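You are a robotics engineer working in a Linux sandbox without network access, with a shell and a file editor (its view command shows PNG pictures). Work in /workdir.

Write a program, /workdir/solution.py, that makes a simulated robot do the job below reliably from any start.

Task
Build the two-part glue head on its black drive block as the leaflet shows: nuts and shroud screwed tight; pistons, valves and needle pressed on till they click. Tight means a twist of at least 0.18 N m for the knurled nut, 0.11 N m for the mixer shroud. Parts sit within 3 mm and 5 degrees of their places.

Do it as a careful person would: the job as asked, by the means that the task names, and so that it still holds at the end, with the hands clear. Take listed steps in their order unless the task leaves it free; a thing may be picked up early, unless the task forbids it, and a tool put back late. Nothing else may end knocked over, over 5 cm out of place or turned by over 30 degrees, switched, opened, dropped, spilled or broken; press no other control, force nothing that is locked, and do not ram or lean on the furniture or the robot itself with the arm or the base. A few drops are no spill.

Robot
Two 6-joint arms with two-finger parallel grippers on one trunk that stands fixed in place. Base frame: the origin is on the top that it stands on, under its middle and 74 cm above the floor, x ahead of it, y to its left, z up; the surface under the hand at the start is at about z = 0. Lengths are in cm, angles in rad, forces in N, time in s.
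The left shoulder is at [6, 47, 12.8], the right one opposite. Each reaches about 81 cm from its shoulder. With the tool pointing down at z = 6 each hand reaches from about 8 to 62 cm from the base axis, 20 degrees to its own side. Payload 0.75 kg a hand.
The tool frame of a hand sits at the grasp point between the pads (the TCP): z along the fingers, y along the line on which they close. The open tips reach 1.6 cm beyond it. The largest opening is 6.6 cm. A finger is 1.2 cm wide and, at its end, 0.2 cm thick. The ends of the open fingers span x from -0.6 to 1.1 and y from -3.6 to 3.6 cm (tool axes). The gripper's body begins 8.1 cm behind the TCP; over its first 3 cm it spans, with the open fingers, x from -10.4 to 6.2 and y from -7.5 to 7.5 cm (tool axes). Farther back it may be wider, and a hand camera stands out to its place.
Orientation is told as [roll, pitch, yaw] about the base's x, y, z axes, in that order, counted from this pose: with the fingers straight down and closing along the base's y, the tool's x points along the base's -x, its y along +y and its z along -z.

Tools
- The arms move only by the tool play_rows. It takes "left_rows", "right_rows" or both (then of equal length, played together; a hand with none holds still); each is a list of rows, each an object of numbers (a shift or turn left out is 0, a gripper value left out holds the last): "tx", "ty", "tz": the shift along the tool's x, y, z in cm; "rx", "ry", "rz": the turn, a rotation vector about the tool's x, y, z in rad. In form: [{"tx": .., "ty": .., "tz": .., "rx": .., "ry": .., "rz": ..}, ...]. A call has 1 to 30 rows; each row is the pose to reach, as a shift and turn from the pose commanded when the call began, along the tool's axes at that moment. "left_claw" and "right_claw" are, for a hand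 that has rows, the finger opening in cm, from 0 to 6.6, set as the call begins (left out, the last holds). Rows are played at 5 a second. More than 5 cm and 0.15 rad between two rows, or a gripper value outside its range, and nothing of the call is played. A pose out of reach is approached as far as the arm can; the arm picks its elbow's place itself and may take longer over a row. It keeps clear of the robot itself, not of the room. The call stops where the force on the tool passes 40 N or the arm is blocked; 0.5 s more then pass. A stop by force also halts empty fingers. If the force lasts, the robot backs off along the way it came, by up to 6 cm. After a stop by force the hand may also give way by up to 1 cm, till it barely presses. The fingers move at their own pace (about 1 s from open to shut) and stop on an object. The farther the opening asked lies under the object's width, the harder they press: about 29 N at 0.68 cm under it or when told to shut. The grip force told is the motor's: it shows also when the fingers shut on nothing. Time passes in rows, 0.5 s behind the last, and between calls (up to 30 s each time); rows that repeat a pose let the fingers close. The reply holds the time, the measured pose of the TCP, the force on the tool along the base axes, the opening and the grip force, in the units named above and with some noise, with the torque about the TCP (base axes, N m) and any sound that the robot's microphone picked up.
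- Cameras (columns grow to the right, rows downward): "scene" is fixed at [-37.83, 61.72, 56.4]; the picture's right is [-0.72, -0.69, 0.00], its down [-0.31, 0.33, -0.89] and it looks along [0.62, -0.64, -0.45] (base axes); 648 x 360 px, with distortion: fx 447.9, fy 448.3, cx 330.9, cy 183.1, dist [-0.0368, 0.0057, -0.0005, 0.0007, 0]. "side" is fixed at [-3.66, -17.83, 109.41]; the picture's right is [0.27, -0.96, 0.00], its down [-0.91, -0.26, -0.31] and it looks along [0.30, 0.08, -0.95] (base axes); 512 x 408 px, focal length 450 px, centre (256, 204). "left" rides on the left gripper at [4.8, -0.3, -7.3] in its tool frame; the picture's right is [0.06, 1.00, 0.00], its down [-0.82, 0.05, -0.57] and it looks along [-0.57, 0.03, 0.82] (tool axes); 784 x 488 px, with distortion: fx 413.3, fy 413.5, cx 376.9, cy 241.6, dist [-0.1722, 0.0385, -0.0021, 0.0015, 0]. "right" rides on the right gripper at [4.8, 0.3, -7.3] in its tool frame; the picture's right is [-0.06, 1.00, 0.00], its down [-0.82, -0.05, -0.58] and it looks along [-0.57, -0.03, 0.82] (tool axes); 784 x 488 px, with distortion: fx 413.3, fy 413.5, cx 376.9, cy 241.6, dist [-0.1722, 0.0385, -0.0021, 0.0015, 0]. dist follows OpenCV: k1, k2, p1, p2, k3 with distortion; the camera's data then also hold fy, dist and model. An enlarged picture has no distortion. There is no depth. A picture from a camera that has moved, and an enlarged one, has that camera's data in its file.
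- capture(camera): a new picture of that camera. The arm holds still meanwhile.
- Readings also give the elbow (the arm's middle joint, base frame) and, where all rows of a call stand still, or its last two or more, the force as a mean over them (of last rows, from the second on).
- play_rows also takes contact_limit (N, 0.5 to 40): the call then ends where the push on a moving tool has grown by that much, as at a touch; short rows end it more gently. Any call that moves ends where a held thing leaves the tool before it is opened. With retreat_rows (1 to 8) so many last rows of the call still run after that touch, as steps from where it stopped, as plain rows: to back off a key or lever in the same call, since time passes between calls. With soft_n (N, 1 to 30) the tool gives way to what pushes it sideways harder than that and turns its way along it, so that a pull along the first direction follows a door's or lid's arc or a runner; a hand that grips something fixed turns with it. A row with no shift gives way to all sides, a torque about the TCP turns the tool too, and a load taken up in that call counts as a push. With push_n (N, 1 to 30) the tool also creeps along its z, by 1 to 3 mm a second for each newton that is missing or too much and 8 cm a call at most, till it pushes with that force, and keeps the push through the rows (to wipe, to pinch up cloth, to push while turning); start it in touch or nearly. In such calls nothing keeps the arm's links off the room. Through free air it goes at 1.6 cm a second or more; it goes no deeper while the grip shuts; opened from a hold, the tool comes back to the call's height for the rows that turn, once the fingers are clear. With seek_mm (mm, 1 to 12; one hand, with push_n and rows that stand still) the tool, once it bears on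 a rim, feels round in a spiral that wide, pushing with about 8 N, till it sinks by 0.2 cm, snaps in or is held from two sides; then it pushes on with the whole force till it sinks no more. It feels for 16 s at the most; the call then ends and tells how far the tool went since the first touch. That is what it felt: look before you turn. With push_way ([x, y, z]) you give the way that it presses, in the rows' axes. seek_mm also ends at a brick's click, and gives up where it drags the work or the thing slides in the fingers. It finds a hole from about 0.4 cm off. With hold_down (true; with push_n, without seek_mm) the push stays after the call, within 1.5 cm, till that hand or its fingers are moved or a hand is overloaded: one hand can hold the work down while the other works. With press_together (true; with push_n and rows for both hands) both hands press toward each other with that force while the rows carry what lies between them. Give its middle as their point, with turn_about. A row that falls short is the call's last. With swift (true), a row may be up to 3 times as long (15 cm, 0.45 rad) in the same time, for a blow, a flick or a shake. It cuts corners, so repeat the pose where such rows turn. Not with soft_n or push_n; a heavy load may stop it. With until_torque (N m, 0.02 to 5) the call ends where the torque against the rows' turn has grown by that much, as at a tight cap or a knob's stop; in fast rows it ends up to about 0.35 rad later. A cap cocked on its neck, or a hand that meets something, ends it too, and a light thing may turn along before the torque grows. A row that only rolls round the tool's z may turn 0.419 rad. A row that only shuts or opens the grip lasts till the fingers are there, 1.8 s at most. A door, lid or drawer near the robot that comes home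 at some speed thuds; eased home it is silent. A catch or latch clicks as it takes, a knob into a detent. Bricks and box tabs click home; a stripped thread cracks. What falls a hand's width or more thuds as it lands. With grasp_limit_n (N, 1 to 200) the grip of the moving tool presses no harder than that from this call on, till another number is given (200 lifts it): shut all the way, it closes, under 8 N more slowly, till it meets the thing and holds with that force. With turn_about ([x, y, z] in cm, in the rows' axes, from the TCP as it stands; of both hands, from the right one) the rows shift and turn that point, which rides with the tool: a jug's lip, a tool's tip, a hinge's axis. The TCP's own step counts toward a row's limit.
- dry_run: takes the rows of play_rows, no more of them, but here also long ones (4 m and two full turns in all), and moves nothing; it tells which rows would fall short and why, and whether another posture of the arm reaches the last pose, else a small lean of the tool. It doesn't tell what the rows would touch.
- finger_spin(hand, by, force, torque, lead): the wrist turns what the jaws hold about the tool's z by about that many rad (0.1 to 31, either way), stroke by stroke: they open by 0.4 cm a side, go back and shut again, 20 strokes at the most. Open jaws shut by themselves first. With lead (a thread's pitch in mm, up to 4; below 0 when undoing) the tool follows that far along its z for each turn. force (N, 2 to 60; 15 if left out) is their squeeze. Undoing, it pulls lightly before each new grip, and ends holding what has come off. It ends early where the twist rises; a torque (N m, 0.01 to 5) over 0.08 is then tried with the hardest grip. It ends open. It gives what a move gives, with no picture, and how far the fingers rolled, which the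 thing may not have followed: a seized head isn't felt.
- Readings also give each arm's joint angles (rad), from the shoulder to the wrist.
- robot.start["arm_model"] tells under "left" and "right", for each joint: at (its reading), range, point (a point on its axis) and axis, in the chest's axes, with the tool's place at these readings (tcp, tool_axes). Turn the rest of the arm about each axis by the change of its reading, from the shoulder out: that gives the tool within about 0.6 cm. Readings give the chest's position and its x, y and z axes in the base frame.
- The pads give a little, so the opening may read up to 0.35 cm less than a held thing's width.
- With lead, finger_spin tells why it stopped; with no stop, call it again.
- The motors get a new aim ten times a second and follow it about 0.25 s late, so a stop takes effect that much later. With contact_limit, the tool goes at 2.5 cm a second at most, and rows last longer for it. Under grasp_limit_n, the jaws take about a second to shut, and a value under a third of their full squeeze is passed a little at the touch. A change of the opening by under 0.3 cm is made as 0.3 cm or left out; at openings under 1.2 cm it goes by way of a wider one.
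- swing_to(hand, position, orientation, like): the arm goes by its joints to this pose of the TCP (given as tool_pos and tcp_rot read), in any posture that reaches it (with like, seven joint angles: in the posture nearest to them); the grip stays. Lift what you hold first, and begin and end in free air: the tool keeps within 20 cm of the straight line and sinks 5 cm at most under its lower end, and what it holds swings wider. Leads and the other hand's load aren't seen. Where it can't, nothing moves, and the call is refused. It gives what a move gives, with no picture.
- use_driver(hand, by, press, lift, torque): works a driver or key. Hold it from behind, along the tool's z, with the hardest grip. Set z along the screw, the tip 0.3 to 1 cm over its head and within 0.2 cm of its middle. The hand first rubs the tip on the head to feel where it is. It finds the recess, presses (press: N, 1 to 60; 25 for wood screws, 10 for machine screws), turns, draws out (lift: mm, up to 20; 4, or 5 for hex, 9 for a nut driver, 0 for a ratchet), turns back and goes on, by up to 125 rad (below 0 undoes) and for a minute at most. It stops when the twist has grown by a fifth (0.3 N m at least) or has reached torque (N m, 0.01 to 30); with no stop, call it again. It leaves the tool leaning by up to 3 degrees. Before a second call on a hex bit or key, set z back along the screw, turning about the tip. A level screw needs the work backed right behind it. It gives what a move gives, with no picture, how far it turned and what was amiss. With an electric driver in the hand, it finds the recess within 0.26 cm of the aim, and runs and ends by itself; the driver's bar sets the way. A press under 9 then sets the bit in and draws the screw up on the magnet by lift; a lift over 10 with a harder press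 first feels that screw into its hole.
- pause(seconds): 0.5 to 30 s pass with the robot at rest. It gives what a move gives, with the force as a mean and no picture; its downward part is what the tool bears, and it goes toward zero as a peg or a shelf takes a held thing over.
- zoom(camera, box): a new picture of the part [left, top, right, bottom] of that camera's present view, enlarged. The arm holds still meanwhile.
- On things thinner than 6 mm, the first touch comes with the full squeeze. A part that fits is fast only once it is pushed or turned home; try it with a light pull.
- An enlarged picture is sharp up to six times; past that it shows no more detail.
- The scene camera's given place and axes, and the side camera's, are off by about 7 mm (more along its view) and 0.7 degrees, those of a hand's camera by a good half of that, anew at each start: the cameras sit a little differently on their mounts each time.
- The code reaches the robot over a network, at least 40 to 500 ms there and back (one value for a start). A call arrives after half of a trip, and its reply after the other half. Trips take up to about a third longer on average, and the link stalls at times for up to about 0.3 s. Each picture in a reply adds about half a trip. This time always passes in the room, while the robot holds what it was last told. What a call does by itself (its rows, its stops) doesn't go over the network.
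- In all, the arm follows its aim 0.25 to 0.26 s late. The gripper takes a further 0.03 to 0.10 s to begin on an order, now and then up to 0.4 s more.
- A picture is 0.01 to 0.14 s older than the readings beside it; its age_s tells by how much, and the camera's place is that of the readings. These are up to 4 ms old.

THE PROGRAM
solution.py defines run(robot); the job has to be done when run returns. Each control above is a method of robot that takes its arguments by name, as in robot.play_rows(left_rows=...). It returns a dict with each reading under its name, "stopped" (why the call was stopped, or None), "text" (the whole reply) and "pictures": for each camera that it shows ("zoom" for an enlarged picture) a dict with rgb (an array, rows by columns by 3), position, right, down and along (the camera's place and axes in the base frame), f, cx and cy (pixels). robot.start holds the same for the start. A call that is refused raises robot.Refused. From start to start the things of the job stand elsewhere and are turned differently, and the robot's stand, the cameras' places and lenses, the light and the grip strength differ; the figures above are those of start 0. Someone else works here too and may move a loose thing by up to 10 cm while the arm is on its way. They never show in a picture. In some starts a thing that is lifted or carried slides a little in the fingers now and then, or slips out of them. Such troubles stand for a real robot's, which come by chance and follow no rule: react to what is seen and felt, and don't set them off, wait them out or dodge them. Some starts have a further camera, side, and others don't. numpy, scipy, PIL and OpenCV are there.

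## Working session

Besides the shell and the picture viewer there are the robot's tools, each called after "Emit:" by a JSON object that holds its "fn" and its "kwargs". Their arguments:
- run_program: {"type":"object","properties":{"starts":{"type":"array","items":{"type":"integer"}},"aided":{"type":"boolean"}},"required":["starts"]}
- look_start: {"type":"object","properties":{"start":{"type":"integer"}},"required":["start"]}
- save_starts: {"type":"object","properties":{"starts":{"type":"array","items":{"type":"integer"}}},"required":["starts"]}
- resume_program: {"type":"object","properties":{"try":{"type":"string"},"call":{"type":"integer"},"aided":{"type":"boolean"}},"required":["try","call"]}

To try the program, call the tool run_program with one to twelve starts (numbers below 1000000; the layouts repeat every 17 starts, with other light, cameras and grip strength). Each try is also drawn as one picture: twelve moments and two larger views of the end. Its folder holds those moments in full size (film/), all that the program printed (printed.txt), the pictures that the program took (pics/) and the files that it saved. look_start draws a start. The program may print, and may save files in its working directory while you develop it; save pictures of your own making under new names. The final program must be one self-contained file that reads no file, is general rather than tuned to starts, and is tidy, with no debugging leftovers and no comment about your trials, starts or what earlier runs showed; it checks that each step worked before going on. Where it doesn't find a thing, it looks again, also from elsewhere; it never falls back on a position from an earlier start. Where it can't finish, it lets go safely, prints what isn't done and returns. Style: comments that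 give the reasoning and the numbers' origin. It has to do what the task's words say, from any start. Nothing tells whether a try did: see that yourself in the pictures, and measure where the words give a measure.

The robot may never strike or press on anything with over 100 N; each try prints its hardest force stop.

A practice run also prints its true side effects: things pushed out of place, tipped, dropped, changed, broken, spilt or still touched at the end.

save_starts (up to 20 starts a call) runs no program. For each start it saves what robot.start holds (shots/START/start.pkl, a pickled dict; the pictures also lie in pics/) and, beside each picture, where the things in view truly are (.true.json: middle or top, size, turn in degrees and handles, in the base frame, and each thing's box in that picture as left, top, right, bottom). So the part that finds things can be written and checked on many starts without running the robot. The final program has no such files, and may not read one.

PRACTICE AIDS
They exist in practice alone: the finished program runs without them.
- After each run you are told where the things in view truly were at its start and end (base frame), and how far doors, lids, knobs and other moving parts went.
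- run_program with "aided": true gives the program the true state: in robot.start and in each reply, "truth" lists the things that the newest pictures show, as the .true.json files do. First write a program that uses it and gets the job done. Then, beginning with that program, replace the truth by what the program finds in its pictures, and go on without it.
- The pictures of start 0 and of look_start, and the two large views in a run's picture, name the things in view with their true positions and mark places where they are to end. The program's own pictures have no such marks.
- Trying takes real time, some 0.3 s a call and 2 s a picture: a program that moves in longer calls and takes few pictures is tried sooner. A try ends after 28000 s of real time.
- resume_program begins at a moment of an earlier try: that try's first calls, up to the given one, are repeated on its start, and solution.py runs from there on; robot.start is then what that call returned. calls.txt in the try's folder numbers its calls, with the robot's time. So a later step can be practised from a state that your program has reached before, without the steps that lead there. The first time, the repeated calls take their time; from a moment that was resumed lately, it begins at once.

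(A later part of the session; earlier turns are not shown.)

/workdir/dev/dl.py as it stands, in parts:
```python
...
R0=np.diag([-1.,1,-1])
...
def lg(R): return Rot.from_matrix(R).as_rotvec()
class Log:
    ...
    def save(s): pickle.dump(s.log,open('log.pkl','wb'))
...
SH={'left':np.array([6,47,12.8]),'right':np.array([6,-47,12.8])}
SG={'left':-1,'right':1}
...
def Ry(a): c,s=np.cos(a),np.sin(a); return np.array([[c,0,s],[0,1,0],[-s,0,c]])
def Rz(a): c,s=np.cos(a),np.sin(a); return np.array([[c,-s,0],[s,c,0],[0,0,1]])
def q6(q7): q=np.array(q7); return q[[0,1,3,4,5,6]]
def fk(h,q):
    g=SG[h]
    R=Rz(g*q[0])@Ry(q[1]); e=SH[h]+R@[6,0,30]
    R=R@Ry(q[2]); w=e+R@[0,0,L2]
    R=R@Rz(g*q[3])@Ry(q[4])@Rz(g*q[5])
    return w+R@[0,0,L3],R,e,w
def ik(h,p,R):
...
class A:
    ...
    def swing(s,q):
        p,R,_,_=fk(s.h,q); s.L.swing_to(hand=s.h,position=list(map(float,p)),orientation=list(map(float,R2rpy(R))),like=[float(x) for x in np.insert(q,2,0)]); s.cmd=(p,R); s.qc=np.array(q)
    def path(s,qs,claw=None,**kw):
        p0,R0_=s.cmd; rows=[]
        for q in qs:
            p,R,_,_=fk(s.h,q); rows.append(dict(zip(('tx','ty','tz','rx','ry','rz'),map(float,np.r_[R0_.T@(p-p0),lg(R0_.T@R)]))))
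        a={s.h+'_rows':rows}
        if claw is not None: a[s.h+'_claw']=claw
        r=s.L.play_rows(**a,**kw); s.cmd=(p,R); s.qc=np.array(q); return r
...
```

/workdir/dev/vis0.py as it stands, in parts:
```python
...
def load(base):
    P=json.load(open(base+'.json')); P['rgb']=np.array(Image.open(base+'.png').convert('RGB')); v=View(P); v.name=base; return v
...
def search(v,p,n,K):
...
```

Emit:
{"fn": "run_program", "kwargs": {"starts": [1,3], "aided": true}}

```text
start 1: the program ran to its end; ended at 189 s after 86 calls; force stops 0; side effects: none; picture: runs/009_start1/film.png
truly, at the start (base frame, cm): resin barrel middle [24.3, 27.1, 2.5], turned 97.0 degrees; hardener barrel middle [27.6, -9.9, 2.5], turned -47.0 degrees; manifold middle [36.1, 24.6, 3.0], turned -119.0 degrees; mixer tube middle [16.4, 0.7, 3.4], turned 49.0 degrees; large piston middle [37.3, 3.2, 0.9], turned 49.0 degrees; small piston middle [21.5, -24.3, 0.9], turned -148.0 degrees; knurled nut middle [13.5, 18.4, 1.1], turned 78.0 degrees; check valve middle [37.5, -28.0, 0.7], turned -54.0 degrees; knurled nut middle [13.3, -29.0, 1.1], turned -14.0 degrees; check valve middle [9.0, 2.0, 0.7], turned 77.0 degrees; mixer shroud middle [21.8, -13.3, 1.4], turned 55.0 degrees; dosing needle middle [39.3, 9.0, 0.6], turned -179.0 degrees; push fitting middle [57.1, -45.4, 1.8], turned -92.0 degrees; push fitting middle [57.1, -40.3, 1.8], turned -89.0 degrees; leaflet middle [54.3, 7.5, 13.3], turned -94.0 degrees; push fitting middle [57.1, -35.3, 1.8], turned -94.0 degrees
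truly, at the end (base frame, cm): resin barrel middle [24.3, 27.1, 2.5], turned 97.0 degrees; hardener barrel middle [27.6, -9.9, 2.5], turned -47.0 degrees; manifold middle [36.1, 24.6, 3.0], turned -119.0 degrees; mixer tube middle [16.4, 0.7, 3.4], turned 49.0 degrees; large piston middle [37.3, 3.2, 0.9], turned 49.0 degrees; small piston middle [21.5, -24.3, 0.9], turned -148.0 degrees; knurled nut middle [13.5, 18.4, 1.1], turned 78.0 degrees; check valve middle [37.5, -28.0, 0.7], turned -54.0 degrees; knurled nut middle [13.3, -29.0, 1.1], turned -14.0 degrees; check valve middle [9.0, 2.0, 0.7], turned 77.0 degrees; mixer shroud middle [21.8, -13.3, 1.4], turned 55.0 degrees; dosing needle middle [39.3, 9.0, 0.6], turned -179.0 degrees; peg board middle [35.0, -14.5, 0.9], turned -90.0 degrees; leaflet middle [54.3, 7.5, 13.3], turned -94.0 degrees; parts box middle [61.7, 48.4, 2.3], turned -87.0 degrees; parts box middle [62.1, 59.8, 2.3], turned -90.0 degrees
start 3.4 [0. 0. 0. 0. 0. 0.] [-1.8  5.7 16.   2.1  6.3 -2.7]
pause 5.1 [0. 0. 0. 0. 0. 0.] [-0.6  7.6 12.9 -0.9  5.6 -1.6]
pause 8.7 [0. 0. 0. 0. 0. 0.] [-1.1  8.1 11.1  0.1  4.9 -4.1]
step 9.6 [4. 4. 4. 4. 4. 4.] [ 0.4 12.4 11.7  2.2  3.9 -0.5]
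step 10.4 [8. 8. 8. 8. 8. 8.] [ 4.3 18.  10.3  7.4  8.6  3.5]
step 11.3 [12. 12. 12. 12. 12. 12.] [13.1 20.9  9.5  7.9 13.5 13.3]
step 12.1 [16. 16. 16. 16. 16. 16.] [14.1 21.2 18.  17.  10.5 13.5]
step 13.0 [20. 20. 20. 20. 20. 20.] [18.7 30.1 15.6 19.5 16.8 18.3]
step 13.8 [24. 24. 24. 24. 24. 24.] [24.2 31.4 23.4 21.2 17.6 23.8]
step 14.7 [20. 20. 20. 20. 20. 20.] [23.6 32.9 24.6 21.3 18.8 23.2]
step 15.5 [16. 16. 16. 16. 16. 16.] [17.8 33.3 24.1 20.8 19.1 17.5]
step 16.4 [12. 12. 12. 12. 12. 12.] [16.6 32.8 23.2 15.6 16.6 16.1]
step 17.2 [8. 8. 8. 8. 8. 8.] [10.7 32.6 21.2 12.1 11.1  9.9]
step 18.1 [4. 4. 4. 4. 4. 4.] [ 7.4 32.7 20.3  7.7  2.9  6.5]
step 18.9 [0. 0. 0. 0. 0. 0.] [ 1.7 31.4 15.7  4.4  1.9  0.8]
step 19.8 [-4. -4. -4. -4. -4. -4.] [-2.8 29.3  7.8  0.1  0.8 -3.8]
step 20.6 [-8. -8. -8. -8. -8. -8.] [-6.2 25.3  4.7 -4.  -0.1 -7.2]
step 21.4 [-12. -12. -12. -12. -12. -12.] [ -8.3  21.5   0.4 -11.1  -7.9 -11.4]
step 22.3 [-16. -16. -16. -16. -16. -16.] [-12.3  18.7  -6.7 -12.  -10.  -14.4]
step 23.1 [-20. -20. -20. -20. -20. -20.] [-18.3  14.3 -11.7 -13.9 -12.8 -21.3]
step 24.0 [-22. -22. -22. -22. -22. -22.] [-20.3   9.3 -11.7 -15.7 -18.8 -22.2]
step 24.9 [-23. -23. -23. -23. -23. -23.] [-21.1   9.  -12.2 -15.6 -18.  -25.1]
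step 25.7 [-24. -24. -24. -24. -24. -24.] [-22.3   8.1 -12.2 -20.5 -19.3 -26.2]
pause 27.4 [-24. -24. -24. -24. -24. -24.] [-22.5   8.8 -15.9 -20.5 -17.3 -26.4]
pause 33.0 [-24. -24. -24. -24. -24. -24.] [-23.2   5.7 -16.4 -20.4 -19.7 -27.1]

start 3: the program ran to its end; ended at 187 s after 86 calls; force stops 0; side effects: none; picture: runs/009_start3/film.png
truly, at the start (base frame, cm): resin barrel middle [34.5, 8.3, 2.5], turned -90.0 degrees; hardener barrel middle [9.1, -6.3, 2.5], turned -2.0 degrees; manifold middle [26.3, 30.4, 3.0], turned -21.0 degrees; mixer tube middle [20.8, -3.0, 4.2], turned 64.0 degrees; large piston middle [37.2, -5.6, 0.9], turned -147.0 degrees; small piston middle [22.2, -23.8, 0.9], turned 168.0 degrees; knurled nut middle [11.1, 13.7, 1.1], turned -24.0 degrees; check valve middle [42.3, -22.6, 0.7], turned 30.0 degrees; knurled nut middle [32.2, -42.9, 1.1], turned 84.0 degrees; check valve middle [30.8, -12.9, 0.7], turned 94.0 degrees; mixer shroud middle [33.6, -36.8, 1.4], turned 176.0 degrees; dosing needle middle [41.7, -4.1, 0.6], turned 78.0 degrees; peg board middle [35.0, -24.5, 0.9], turned -90.0 degrees; leaflet middle [56.1, 6.8, 13.3], turned -85.0 degrees; parts box middle [61.7, 38.3, 2.3], turned -87.0 degrees
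truly, at the end (base frame, cm): resin barrel middle [34.5, 8.3, 2.5], turned -90.0 degrees; hardener barrel middle [9.1, -6.3, 2.5], turned -2.0 degrees; manifold middle [26.3, 30.4, 3.0], turned -21.0 degrees; mixer tube middle [20.8, -3.0, 4.2], turned 64.0 degrees; large piston middle [37.2, -5.6, 0.9], turned -147.0 degrees; small piston middle [22.2, -23.8, 0.9], turned 168.0 degrees; knurled nut middle [11.1, 13.7, 1.1], turned -24.0 degrees; check valve middle [42.3, -22.6, 0.7], turned 30.0 degrees; knurled nut middle [32.2, -42.9, 1.1], turned 84.0 degrees; check valve middle [30.8, -12.9, 0.7], turned 94.0 degrees; mixer shroud middle [33.6, -36.8, 1.4], turned 176.0 degrees; dosing needle middle [41.7, -4.1, 0.6], turned 78.0 degrees; peg board middle [35.0, -24.5, 0.9], turned -90.0 degrees; leaflet middle [56.1, 6.8, 13.3], turned -85.0 degrees; parts box middle [61.7, 38.3, 2.3], turned -87.0 degrees; parts box middle [62.1, 49.8, 2.3], turned -90.0 degrees
start 3.2 [0. 0. 0. 0. 0. 0.] [ 0.5  5.3 -0.2 -1.9  4.   1.5]
pause 5.0 [0. 0. 0. 0. 0. 0.] [ 0.6  5.1  5.7 -1.9 -0.8  1.6]
pause 8.6 [0. 0. 0. 0. 0. 0.] [ 0.4  5.   8.5 -2.9 -1.5  1.4]
step 9.4 [4. 4. 4. 4. 4. 4.] [1.1 9.6 6.6 2.2 1.7 2.1]
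step 10.2 [8. 8. 8. 8. 8. 8.] [ 6.3 12.3  9.2  3.5  6.5  9.4]
step 11.1 [12. 12. 12. 12. 12. 12.] [ 6.5 17.4 12.4 12.6  9.   9.8]
step 11.8 [16. 16. 16. 16. 16. 16.] [11.8 19.1 20.  15.1  9.5 15.2]
step 12.7 [20. 20. 20. 20. 20. 20.] [16.7 22.5 24.8 15.6 13.4 20.1]
step 13.5 [24. 24. 24. 24. 24. 24.] [21.6 26.7 31.9 17.5 19.  25.1]
step 14.3 [20. 20. 20. 20. 20. 20.] [22.4 27.  31.7 17.5 18.8 25.9]
step 15.1 [16. 16. 16. 16. 16. 16.] [19.5 28.1 29.6 18.1 19.8 21. ]
step 15.9 [12. 12. 12. 12. 12. 12.] [15.8 29.1 25.6 13.9 20.  19.3]
step 16.7 [8. 8. 8. 8. 8. 8.] [10.6 28.5 25.8 13.3 12.4 12.9]
step 17.6 [4. 4. 4. 4. 4. 4.] [ 9.9 28.2 15.7  3.  10.1 11.9]
step 18.4 [0. 0. 0. 0. 0. 0.] [ 2.9 27.9 13.8  0.5  0.3  5.9]
step 19.2 [-4. -4. -4. -4. -4. -4.] [ 1.2 25.   9.3 -3.7 -4.2  2.2]
step 20.0 [-8. -8. -8. -8. -8. -8.] [-4.3 25.   4.1 -4.9 -4.1 -3.3]
step 20.8 [-12. -12. -12. -12. -12. -12.] [-10.2  23.5  -2.   -7.   -5.5  -9.3]
step 21.8 [-16. -16. -16. -16. -16. -16.] [-15.2  17.3  -2.7 -12.  -11.7 -14.3]
step 22.6 [-20. -20. -20. -20. -20. -20.] [-15.   12.6  -9.5 -20.9 -15.3 -14. ]
step 23.4 [-22. -22. -22. -22. -22. -22.] [-17.8  12.  -12.5 -20.8 -16.8 -18.8]
step 24.2 [-23. -23. -23. -23. -23. -23.] [-20.1  10.4 -14.9 -20.7 -18.7 -21. ]
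step 25.0 [-24. -24. -24. -24. -24. -24.] [-22.5  10.5 -15.7 -20.6 -19.1 -23.5]
pause 26.6 [-24. -24. -24. -24. -24. -24.] [-22.2   9.2 -16.2 -20.6 -19.4 -23.2]
pause 32.2 [-24. -24. -24. -24. -24. -24.] [-23.1   7.  -19.8 -20.5 -18.6 -24.1]
```

```bash
cd /workdir; cat > dev/fric.py <<'EOF'
import sys,pickle; sys.path.insert(0,'dev')
from dl import *
np.set_printoptions(precision=1,suppress=True,linewidth=160)
def grav(h,q):
    """lever arms (cm) of elbow, wrist and tool middle about each joint, for weight"""
    p,R,e,w=fk(h,q); g=SG[h]; Z=np.array([0,0,1.]); Y=Rz(g*q[0])[:,1]; F=(w-e)/30; Y5=(Rz(g*q[0])@Ry(q[1]+q[2])@Rz(g*q[3]))[:,1]
    t=lambda ax,v: ax@np.cross(v,-Z)
    T=R[:,2]*10; C=-R[:,0]
    return [[],[t(Y,e-SH[h]),t(Y,w-e),t(Y,T),t(Y,C)],[t(Y,w-e),t(Y,T),t(Y,C)],[t(g*F,T),t(g*F,C)],[t(Y5,T),t(Y5,C)],[t(g*R[:,2],C)]]
if __name__=='__main__':
  for s in (1,3):
    rec=pickle.load(open(f'runs/009_start{s}/rec.pkl','rb')); L=pickle.load(open(f'runs/009_start{s}/log.pkl','rb'))[2:]
    qj=[q6(d['right_joint angles']) for n,k,d in L]
    print('ik-vs-joints',np.std([r[2]-q for r,q in zip(rec,qj)],0)*1e3, np.mean([r[2]-q for r,q in zip(rec,qj)],0)*1e3)
    print('fk-vs-pos mm',np.std([fk('right',q)[0]-d['right_tool_pos'] for q,(n,k,d) in zip(qj,L)],0)*10,np.mean([fk('right',q)[0]-d['right_tool_pos'] for q,(n,k,d) in zip(qj,L)],0)*10)
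    print('left still', np.std([d['left_tool_pos'] for n,k,d in L[40:]],0)*100,np.std([d['left_tcp_rot'] for n,k,d in L[40:]],0)*1e3,np.std([d['left_joint angles'] for n,k,d in L[40:]],0)*1e3,np.std([d['left_contact_force'] for n,k,d in L[40:]],0))
    for par in (0,1):
      for j in range(6):
        A=[];b=[]
        for i in range(25+par,len(rec),2):
            d=rec[i][1][j]-rec[i-1][1][j]
            if abs(d)<.029: continue
            G=grav('right',qj[i]); A.append([np.sign(d),1]+G[j]); b.append((qj[i][j]-rec[i][1][j])*1e3)
        x=np.linalg.lstsq(np.array(A),b,rcond=None)[0]; print(s,'big' if par==0 else 'small',j,np.round(x,2).tolist(),'rms',np.std(np.array(A)@x-b).round(1))
EOF
python3 dev/fric.py
```

```text
ik-vs-joints [0.7 1.  1.2 0.9 1.2 1. ] [ 0.1 -1.6  1.7 -0.5 -0.5  0.9]
fk-vs-pos mm [0.3 0.2 0.3] [ 0.1  0.3 -0.1]
left still [1.3 0.4 0.9] [0. 0. 0.] [0.  0.6 0.  0.  0.  0.  0. ] [0.5 0.5 0.4]
1 big 0 [-3.69, -40.68] rms 7.8
1 big 1 [-12.71, 498.21, 1.91, -15.82, 0.45, 3.33] rms 8.9
1 big 2 [9.98, -1529.25, 47.4, 2.4, 4.65] rms 24.4
1 big 3 [-4.45, -5.7, 1.6, 8.19] rms 14.6
1 big 4 [1.72, 76.68, 2.66, -6.23] rms 16.7
1 big 5 [5.46, -18.4, 1247.92] rms 27.6
1 small 0 [-2.52, -41.69] rms 6.4
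1 small 1 [-10.62, 605.0, 1.48, -19.21, 0.03, 0.89] rms 10.5
1 small 2 [-0.25, -2037.65, 64.4, 2.01, -3.74] rms 27.2
1 small 3 [-3.86, -5.27, 0.83, 6.4] rms 11.5
1 small 4 [-0.09, 74.67, 2.21, -1.85] rms 18.8
1 small 5 [-0.39, -20.52, -134.92] rms 30.3
ik-vs-joints [0.7 1.  1.3 0.9 1.4 0.9] [ 0.1 -1.5  1.5 -0.5 -0.3  1. ]
fk-vs-pos mm [0.3 0.2 0.3] [ 0.1  0.3 -0.1]
left still [0.3 0.9 1.6] [0.  0.7 1. ] [0.  0.7 0.  0.  0.  0.  0. ] [0.6 0.5 0.5]
3 big 0 [-4.9, -43.82] rms 8.4
3 big 1 [-14.02, 508.67, 2.12, -16.07, 0.14, 5.1] rms 9.0
3 big 2 [10.51, -1692.7, 52.65, 3.27, 1.62] rms 25.0
3 big 3 [-4.51, -7.55, 1.09, 8.01] rms 15.3
3 big 4 [1.69, 83.57, 2.36, -6.12] rms 19.3
3 big 5 [5.38, -19.05, 1180.73] rms 29.5
3 small 0 [-2.96, -45.63] rms 7.6
3 small 1 [-11.13, 717.42, 1.48, -22.88, -0.05, 3.89] rms 11.4
3 small 2 [-0.9, -2273.12, 72.12, 2.28, -6.4] rms 28.6
3 small 3 [-4.26, -6.02, 0.98, 6.01] rms 12.8
3 small 4 [0.97, 80.01, 2.11, -1.53] rms 21.4
3 small 5 [-0.97, -25.05, -199.53] rms 33.2
```

```bash
cd /workdir; python3 - <<'EOF'
import sys,pickle; sys.path.insert(0,'dev')
from dl import *
np.set_printoptions(precision=0,suppress=True,linewidth=160)
s=1
rec=pickle.load(open(f'runs/009_start{s}/rec.pkl','rb')); L=pickle.load(open(f'runs/009_start{s}/log.pkl','rb'))[2:]
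for i in range(24,40):
    n,k,d=L[i]; ex={a:b for a,b in d.items() if not a.startswith(('left','right_','chest','text','truth','pict','clock'))}
    print(i,(rec[i][2]-rec[i][1])*1e3,fk('right',rec[i][1])[0],len(k.get('right_rows',[])),ex)
EOF
```

```text
24 [ 1. 30.  8.  4.  4. -3.] [24. -5. 22.] 0 {'stopped': None, 'wall': 2.3529281616210938}
25 [ -24.   58.  -58.   61.   85. -105.] [23. -3. 21.] 23 {'stopped': None, 'right hand out of reach, approached as far as the arm can': "row 22 (row 22: the arm would meet the robot's body; short by 0.4 cm and 0.052 rad)", "right joints allow a turn about the tool's z of": [2.269, -1.222], 'wall': 3.5395901203155518}
26 [-54.  28. -87.  31.  55. -75.] [21. -3. 18.] 2 {'stopped': None, 'right hand out of reach, approached as far as the arm can': "row 1 (row 1: the arm would meet the robot's body; short by 1.8 cm and 0.052 rad)", "right joints allow a turn about the tool's z of": [2.269, -1.222], 'wall': 1.122305154800415}
27 [ -41.   26. -104.    8.   71.  -45.] [26. -4. 21.] 10 {'stopped': None, "right joints allow a turn about the tool's z of": [2.443, -3.491], 'wall': 1.342444658279419}
28 [ -43.   24. -104.   13.   81.  -46.] [26. -2. 21.] 2 {'stopped': None, "right joints allow a turn about the tool's z of": [2.443, -3.491], 'wall': 0.574805736541748}
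29 [ -40.   49. -121.   -9.   65.  -21.] [ 22. -21.  23.] 15 {'stopped': None, "right joints allow a turn about the tool's z of": [2.269, -3.665], 'wall': 1.9358079433441162}
30 [ -35.   28. -119.  -12.   68.  -14.] [ 22. -22.  22.] 2 {'stopped': None, "right joints allow a turn about the tool's z of": [2.269, -3.665], 'wall': 1.3502070903778076}
31 [ -53.   34. -102.   -3.   60.  -55.] [ 23. -23.  19.] 18 {'stopped': None, "right joints allow a turn about the tool's z of": [0.873, -5.061], 'wall': 2.12591552734375}
32 [ -45.   37. -105.   -8.   50.  -50.] [ 24. -26.  19.] 2 {'stopped': None, "right joints allow a turn about the tool's z of": [0.873, -5.061], 'wall': 1.258601188659668}
33 [ -35.   71. -187.   -6.  115.  -23.] [32. -9. 22.] 18 {'stopped': None, "right joints allow a turn about the tool's z of": [0.349, -5.585], 'wall': 2.345519542694092}
34 [ -40.  102. -195.   -0.  113.  -32.] [31. -9. 24.] 2 {'stopped': None, "right joints allow a turn about the tool's z of": [0.349, -5.585], 'wall': 1.3354947566986084}
35 [ -45.   44. -114.  -11.   59.  -42.] [ 23. -23.  22.] 12 {'stopped': None, "right joints allow a turn about the tool's z of": [0.524, -5.411], 'wall': 1.6483943462371826}
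36 [ -41.   27. -102.  -11.   60.  -45.] [ 24. -24.  22.] 2 {'stopped': None, "right joints allow a turn about the tool's z of": [0.524, -5.411], 'wall': 0.6165304183959961}
37 [ -31.   56. -164.  -28.   94.  -44.] [ 29. -16.  23.] 13 {'stopped': None, "right joints allow a turn about the tool's z of": [0.175, -5.76], 'wall': 2.339639186859131}
38 [ -33.   56. -164.  -24.   93.  -34.] [ 30. -16.  23.] 2 {'stopped': None, "right joints allow a turn about the tool's z of": [0.175, -1.745], 'wall': 0.5453178882598877}
39 [ -56.   40. -109.  -14.   70.  -37.] [ 16. -21.  23.] 18 {'stopped': None, "right joints allow a turn about the tool's z of": [0.524, -5.411], 'wall': 2.1143598556518555}
```

```bash
cd /workdir; cat > solution.py <<'EOF'
import sys,re; sys.path.insert(0,'/workdir/dev')
from dl import *
np.set_printoptions(precision=2,suppress=True,linewidth=160)
def run(robot):
    L=Log(robot); rec=[]; rng=np.random.default_rng(1)
    try:
        L.swing_to(hand='left',position=[30,45,30],orientation=[0,0,0])
        a=A(L,'right'); q0=ik('right',[30,-35,25],Rz(.5)@R0)[0]; a.swing(q0)
        def dry(qs):
            p0,R0_=a.cmd; rows=[]
            for q in qs:
                p,R,_,_=fk('right',q); rows.append(dict(zip(('tx','ty','tz','rx','ry','rz'),map(float,np.r_[R0_.T@(p-p0),lg(R0_.T@R)]))))
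            return L.dry_run(right_rows=rows)['text']
        def first(t):
            m=re.search(r'fall short: rows? (\d+)',t); return int(m.group(1))-1 if m else None
        for q6_ in np.arange(0,3.05,.3):
            q5=np.linspace(1.04,2.19,24); qs=[np.r_[q0[:3],0,1.,q6_*k/3] for k in (1,2,3)]+[np.r_[q0[:3],0,x,q6_] for x in q5]
            t=dry(qs); i=first(t); print(round(q6_,1),None if i is None else qs[i][4].round(2),t[:150] if q6_ in (0,3) or q6_>2.9 else '')
        for i in range(260):
            while True:
                R=Rz(rng.uniform(-3.1,3.1))@Ry(rng.uniform(-1,1)*(i%2))@R0; z=rng.uniform(1,20); e=np.array([rng.uniform(-3,8),0,z]); b=rng.uniform(-1.7,-.2)
                ps=[e+np.array([np.cos(b),np.sin(b),0])*d for d in np.linspace(24,1,24)]
                s=[ik('right',p,R) for p in ps]
                if all(s) and all(.3<x[0][4]<1.7 and abs(x[0][3])<1.6 for x in s) and abs(np.diff([x[0] for x in s],axis=0)).max()<.3 and fk('right',s[0][0])[3][2]>12 and z+(R@[-11.3,0,-9.6])[2]>1: break
            qs=[q0+(s[0][0]-q0)*k/4 for k in (1,2,3)]+[x[0] for x in s]
            try: t=dry(qs)
            except robot.Refused as e: print(e); continue
            rec.append((qs,first(t),t))
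    finally: L.save(); pickle.dump(rec,open('rec.pkl','wb'))
EOF
```

```text
(no output)
```

Emit:
{"fn": "run_program", "kwargs": {"starts": [1], "aided": true}}

```text
start 1: the program ran to its end; ended at 44 s after 273 calls; force stops 0; side effects: none; picture: runs/010_start1/film.png
truly, at the start (base frame, cm): resin barrel middle [24.3, 27.1, 2.5], turned 97.0 degrees; hardener barrel middle [27.6, -9.9, 2.5], turned -47.0 degrees; manifold middle [36.1, 24.6, 3.0], turned -119.0 degrees; mixer tube middle [16.4, 0.7, 3.4], turned 49.0 degrees; large piston middle [37.3, 3.2, 0.9], turned 49.0 degrees; small piston middle [21.5, -24.3, 0.9], turned -148.0 degrees; knurled nut middle [13.5, 18.4, 1.1], turned 78.0 degrees; check valve middle [37.5, -28.0, 0.7], turned -54.0 degrees; knurled nut middle [13.3, -29.0, 1.1], turned -14.0 degrees; check valve middle [9.0, 2.0, 0.7], turned 77.0 degrees; mixer shroud middle [21.8, -13.3, 1.4], turned 55.0 degrees; dosing needle middle [39.3, 9.0, 0.6], turned -179.0 degrees; push fitting middle [57.1, -45.4, 1.8], turned -92.0 degrees; push fitting middle [57.1, -40.3, 1.8], turned -89.0 degrees; leaflet middle [54.3, 7.5, 13.3], turned -94.0 degrees; push fitting middle [57.1, -35.3, 1.8], turned -94.0 degrees
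truly, at the end (base frame, cm): resin barrel middle [24.3, 27.1, 2.5], turned 97.0 degrees; hardener barrel middle [27.6, -9.9, 2.5], turned -47.0 degrees; manifold middle [36.1, 24.6, 3.0], turned -119.0 degrees; mixer tube middle [16.4, 0.7, 3.4], turned 49.0 degrees; large piston middle [37.3, 3.2, 0.9], turned 49.0 degrees; small piston middle [21.5, -24.3, 0.9], turned -148.0 degrees; knurled nut middle [13.5, 18.4, 1.1], turned 78.0 degrees; check valve middle [37.5, -28.0, 0.7], turned -54.0 degrees; knurled nut middle [13.3, -29.0, 1.1], turned -14.0 degrees; check valve middle [9.0, 2.0, 0.7], turned 77.0 degrees; mixer shroud middle [21.8, -13.3, 1.4], turned 55.0 degrees; dosing needle middle [39.3, 9.0, 0.6], turned -179.0 degrees; peg board middle [35.0, -14.5, 0.9], turned -90.0 degrees; push fitting middle [57.1, -35.3, 1.8], turned -94.0 degrees; push fitting middle [57.1, -40.3, 1.8], turned -89.0 degrees; push fitting middle [57.1, -45.4, 1.8], turned -92.0 degrees
0.0 None every row is in reach
0.3 None 
0.6 None 
0.9 None 
1.2 None 
1.5 None 
1.8 None 
2.1 None 
2.4 None 
2.7 None 
3.0 None every row is in reach
```

```bash
cd /workdir; ls; ls dev runs; wc -l dev/*.py
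```

```text
dev
pics
runs
shots
solution.py
src
start0
dev:
__pycache__
ba.pkl
ba.py
blockfit.py
dl.py
fric.py
grip1.py
kin1.pkl
kin1.py
mont.py
poses005.pkl
rough.py
vis0.py

runs:
002_start0
003_start1
004_start1
005_start1
006_start1
007_start1
008_start1
009_start1
009_start3
010_start1
  161 dev/ba.py
   56 dev/blockfit.py
   97 dev/dl.py
   24 dev/fric.py
   19 dev/grip1.py
   33 dev/kin1.py
   13 dev/mont.py
   35 dev/rough.py
   96 dev/vis0.py
  534 total
```

```bash
cd /workdir; cat dev/dl.py; cat solution.py
```

```text
"""development helpers (not part of the final program)"""
import numpy as np, pickle, time
from scipy.spatial.transform import Rotation as Rot
R0=np.diag([-1.,1,-1])
def rpy2R(r): return Rot.from_euler('xyz',r).as_matrix()@R0
def R2rpy(R): return Rot.from_matrix(R@R0).as_euler('xyz')
def rv(v): return Rot.from_rotvec(v).as_matrix()
def lg(R): return Rot.from_matrix(R).as_rotvec()
class Log:
    def __init__(s,robot):
        s.r=robot; s.log=[('start',{},s.strip(robot.start))]; s.last=dict(robot.start); s.Refused=robot.Refused; s.start=robot.start
    def strip(s,r):
        r=dict(r)
        r['pictures']={k:{a:b for a,b in v.items() if a!='rgb'} for k,v in r.get('pictures',{}).items()}
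        return r
    def __getattr__(s,n):
        def f(**k):
            t=time.time()
            r=getattr(s.r,n)(**k)
            d=s.strip(r); d['wall']=time.time()-t
            s.log.append((n,k,d))
            s.last.update({a:b for a,b in r.items() if a not in('pictures',)})
            return r
        return f
    def save(s): pickle.dump(s.log,open('log.pkl','wb'))
    def pose(s,h): return np.array(s.last[h+'_tool_pos']), rpy2R(s.last[h+'_tcp_rot'])
def lookat(target,yaw,tilt,dist,roll=0):
    """tool pose whose camera axis passes through target"""
    R=rv([0,0,yaw])@rv([0,tilt,0])@rv([roll,0,0])@R0
    cam=np.array([4.8,0,-7.3]); al=np.array([-0.57,0,0.82])
    return np.array(target)-R@(cam+al*dist), R
def go(L,h,p,R,n=None,claw=None,**kw):
    p0,Rm=L.pose(h)
    d=Rm.T@(np.array(p)-p0); w=lg(Rm.T@R)
    if n is None: n=int(max(1,np.ceil(np.linalg.norm(d)/3),np.ceil(np.linalg.norm(w)/0.12)))
    rows=[dict(zip(('tx','ty','tz','rx','ry','rz'),map(float,np.r_[d,w]*(i+1)/n))) for i in range(n)]
    a={h+'_rows':rows}
    if claw is not None: a[h+'_claw']=claw
    return L.play_rows(**a,**kw)
SH={'left':np.array([6,47,12.8]),'right':np.array([6,-47,12.8])}
SG={'left':-1,'right':1}
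L1=np.hypot(6,30); A1=np.arctan2(6,30); L2=30.; L3=19.98
LO=np.array([-3.054,-1.815,0.035,-3.054,-1.832,-3.054]); HI=np.array([3.054,1.221,3.106,3.054,2.199,3.054])
def Rx(a): c,s=np.cos(a),np.sin(a); return np.array([[1,0,0],[0,c,-s],[0,s,c]])
def Ry(a): c,s=np.cos(a),np.sin(a); return np.array([[c,0,s],[0,1,0],[-s,0,c]])
def Rz(a): c,s=np.cos(a),np.sin(a); return np.array([[c,-s,0],[s,c,0],[0,0,1]])
def q6(q7): q=np.array(q7); return q[[0,1,3,4,5,6]]
def fk(h,q):
    g=SG[h]
    R=Rz(g*q[0])@Ry(q[1]); e=SH[h]+R@[6,0,30]
    R=R@Ry(q[2]); w=e+R@[0,0,L2]
    R=R@Rz(g*q[3])@Ry(q[4])@Rz(g*q[5])
    return w+R@[0,0,L3],R,e,w
def ik(h,p,R):
    g=SG[h]; w=np.array(p)-R[:,2]*L3-SH[h]
    a=np.arctan2(w[1],w[0]); r=np.hypot(w[0],w[1]); d=np.hypot(r,w[2])
    if d>L1+L2-0.05: return []
    up=np.arctan2(r,w[2])-np.arccos((L1**2+d*d-L2**2)/(2*L1*d))
    el=np.pi-np.arccos((L1**2+L2**2-d*d)/(2*L1*L2))
    q1=up-A1; q2=el+A1
    M=(Rz(a)@Ry(q1+q2)).T@R
    out=[]
    for s in (1,-1):
        b=s*np.arccos(np.clip(M[2,2],-1,1)); a3=np.arctan2(s*M[1,2],s*M[0,2]); a5=np.arctan2(s*M[2,1],-s*M[2,0])
        q=np.array([g*a,q1,q2,g*a3,b,g*a5])
        if np.all(q>LO) and np.all(q<HI): out.append(q)
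    return out
def camproj(P,X):
    import cv2
    X=np.atleast_2d(np.array(X,float))-P['position']
    x=X@P['right']/(X@P['along']); y=X@P['down']/(X@P['along'])
    if P.get('dist') is not None:
        k1,k2,p1,p2,k3=P['dist']; r=x*x+y*y; g=1+k1*r+k2*r*r
        x,y=x*g+2*p1*x*y+p2*(r+2*x*x), y*g+p1*(r+2*y*y)+2*p2*x*y
    return np.c_[x*P['f']+P['cx'],y*P.get('fy',P['f'])+P['cy']]
def zoomat(L,cam,P,X,k):
    u,v=camproj(P,X)[0]; H,W=P['rgb'].shape[:2]
    u=np.clip(u,W/k/2,W-W/k/2); v=np.clip(v,H/k/2,H-H/k/2)
    return L.zoom(camera=cam,box=[int(round(x)) for x in (u-W/k/2,v-H/k/2,u+W/k/2,v+H/k/2)])
class A:
    def __init__(s,L,h): s.L=L; s.h=h; s.cmd=None; s.rec=[]
    def qm(s):
        p,R=s.L.pose(s.h); q0=q6(s.L.last[s.h+'_joint angles']); c=ik(s.h,p,R)
        return min(c,key=lambda q:abs(q-q0).sum()) if c else q0
    def swing(s,q):
        p,R,_,_=fk(s.h,q); s.L.swing_to(hand=s.h,position=list(map(float,p)),orientation=list(map(float,R2rpy(R))),like=[float(x) for x in np.insert(q,2,0)]); s.cmd=(p,R); s.qc=np.array(q)
    def path(s,qs,claw=None,**kw):
        p0,R0_=s.cmd; rows=[]
        for q in qs:
            p,R,_,_=fk(s.h,q); rows.append(dict(zip(('tx','ty','tz','rx','ry','rz'),map(float,np.r_[R0_.T@(p-p0),lg(R0_.T@R)]))))
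        a={s.h+'_rows':rows}
        if claw is not None: a[s.h+'_claw']=claw
        r=s.L.play_rows(**a,**kw); s.cmd=(p,R); s.qc=np.array(q); return r
    def to(s,q,n=None,**kw):
        if n is None:
            p,R,_,_=fk(s.h,q); n=int(max(1,np.ceil(np.linalg.norm(p-s.cmd[0])/3),np.ceil(abs(q-s.qc).sum()/.13)))
        return s.path([s.qc+(q-s.qc)*(i+1)/n for i in range(n)],**kw)
import sys,re; sys.path.insert(0,'/workdir/dev')
from dl import *
np.set_printoptions(precision=2,suppress=True,linewidth=160)
def run(robot):
    L=Log(robot); rec=[]; rng=np.random.default_rng(1)
    try:
        L.swing_to(hand='left',position=[30,45,30],orientation=[0,0,0])
        a=A(L,'right'); q0=ik('right',[30,-35,25],Rz(.5)@R0)[0]; a.swing(q0)
        def dry(qs):
            p0,R0_=a.cmd; rows=[]
            for q in qs:
                p,R,_,_=fk('right',q); rows.append(dict(zip(('tx','ty','tz','rx','ry','rz'),map(float,np.r_[R0_.T@(p-p0),lg(R0_.T@R)]))))
            return L.dry_run(right_rows=rows)['text']
        def first(t):
            m=re.search(r'fall short: rows? (\d+)',t); return int(m.group(1))-1 if m else None
        for q6_ in np.arange(0,3.05,.3):
            q5=np.linspace(1.04,2.19,24); qs=[np.r_[q0[:3],0,1.,q6_*k/3] for k in (1,2,3)]+[np.r_[q0[:3],0,x,q6_] for x in q5]
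            t=dry(qs); i=first(t); print(round(q6_,1),None if i is None else qs[i][4].round(2),t[:150] if q6_ in (0,3) or q6_>2.9 else '')
        for i in range(260):
            while True:
                R=Rz(rng.uniform(-3.1,3.1))@Ry(rng.uniform(-1,1)*(i%2))@R0; z=rng.uniform(1,20); e=np.array([rng.uniform(-3,8),0,z]); b=rng.uniform(-1.7,-.2)
                ps=[e+np.array([np.cos(b),np.sin(b),0])*d for d in np.linspace(24,1,24)]
                s=[ik('right',p,R) for p in ps]
                if all(s) and all(.3<x[0][4]<1.7 and abs(x[0][3])<1.6 for x in s) and abs(np.diff([x[0] for x in s],axis=0)).max()<.3 and fk('right',s[0][0])[3][2]>12 and z+(R@[-11.3,0,-9.6])[2]>1: break
            qs=[q0+(s[0][0]-q0)*k/4 for k in (1,2,3)]+[x[0] for x in s]
            try: t=dry(qs)
            except robot.Refused as e: print(e); continue
            rec.append((qs,first(t),t))
    finally: L.save(); pickle.dump(rec,open('rec.pkl','wb'))
```

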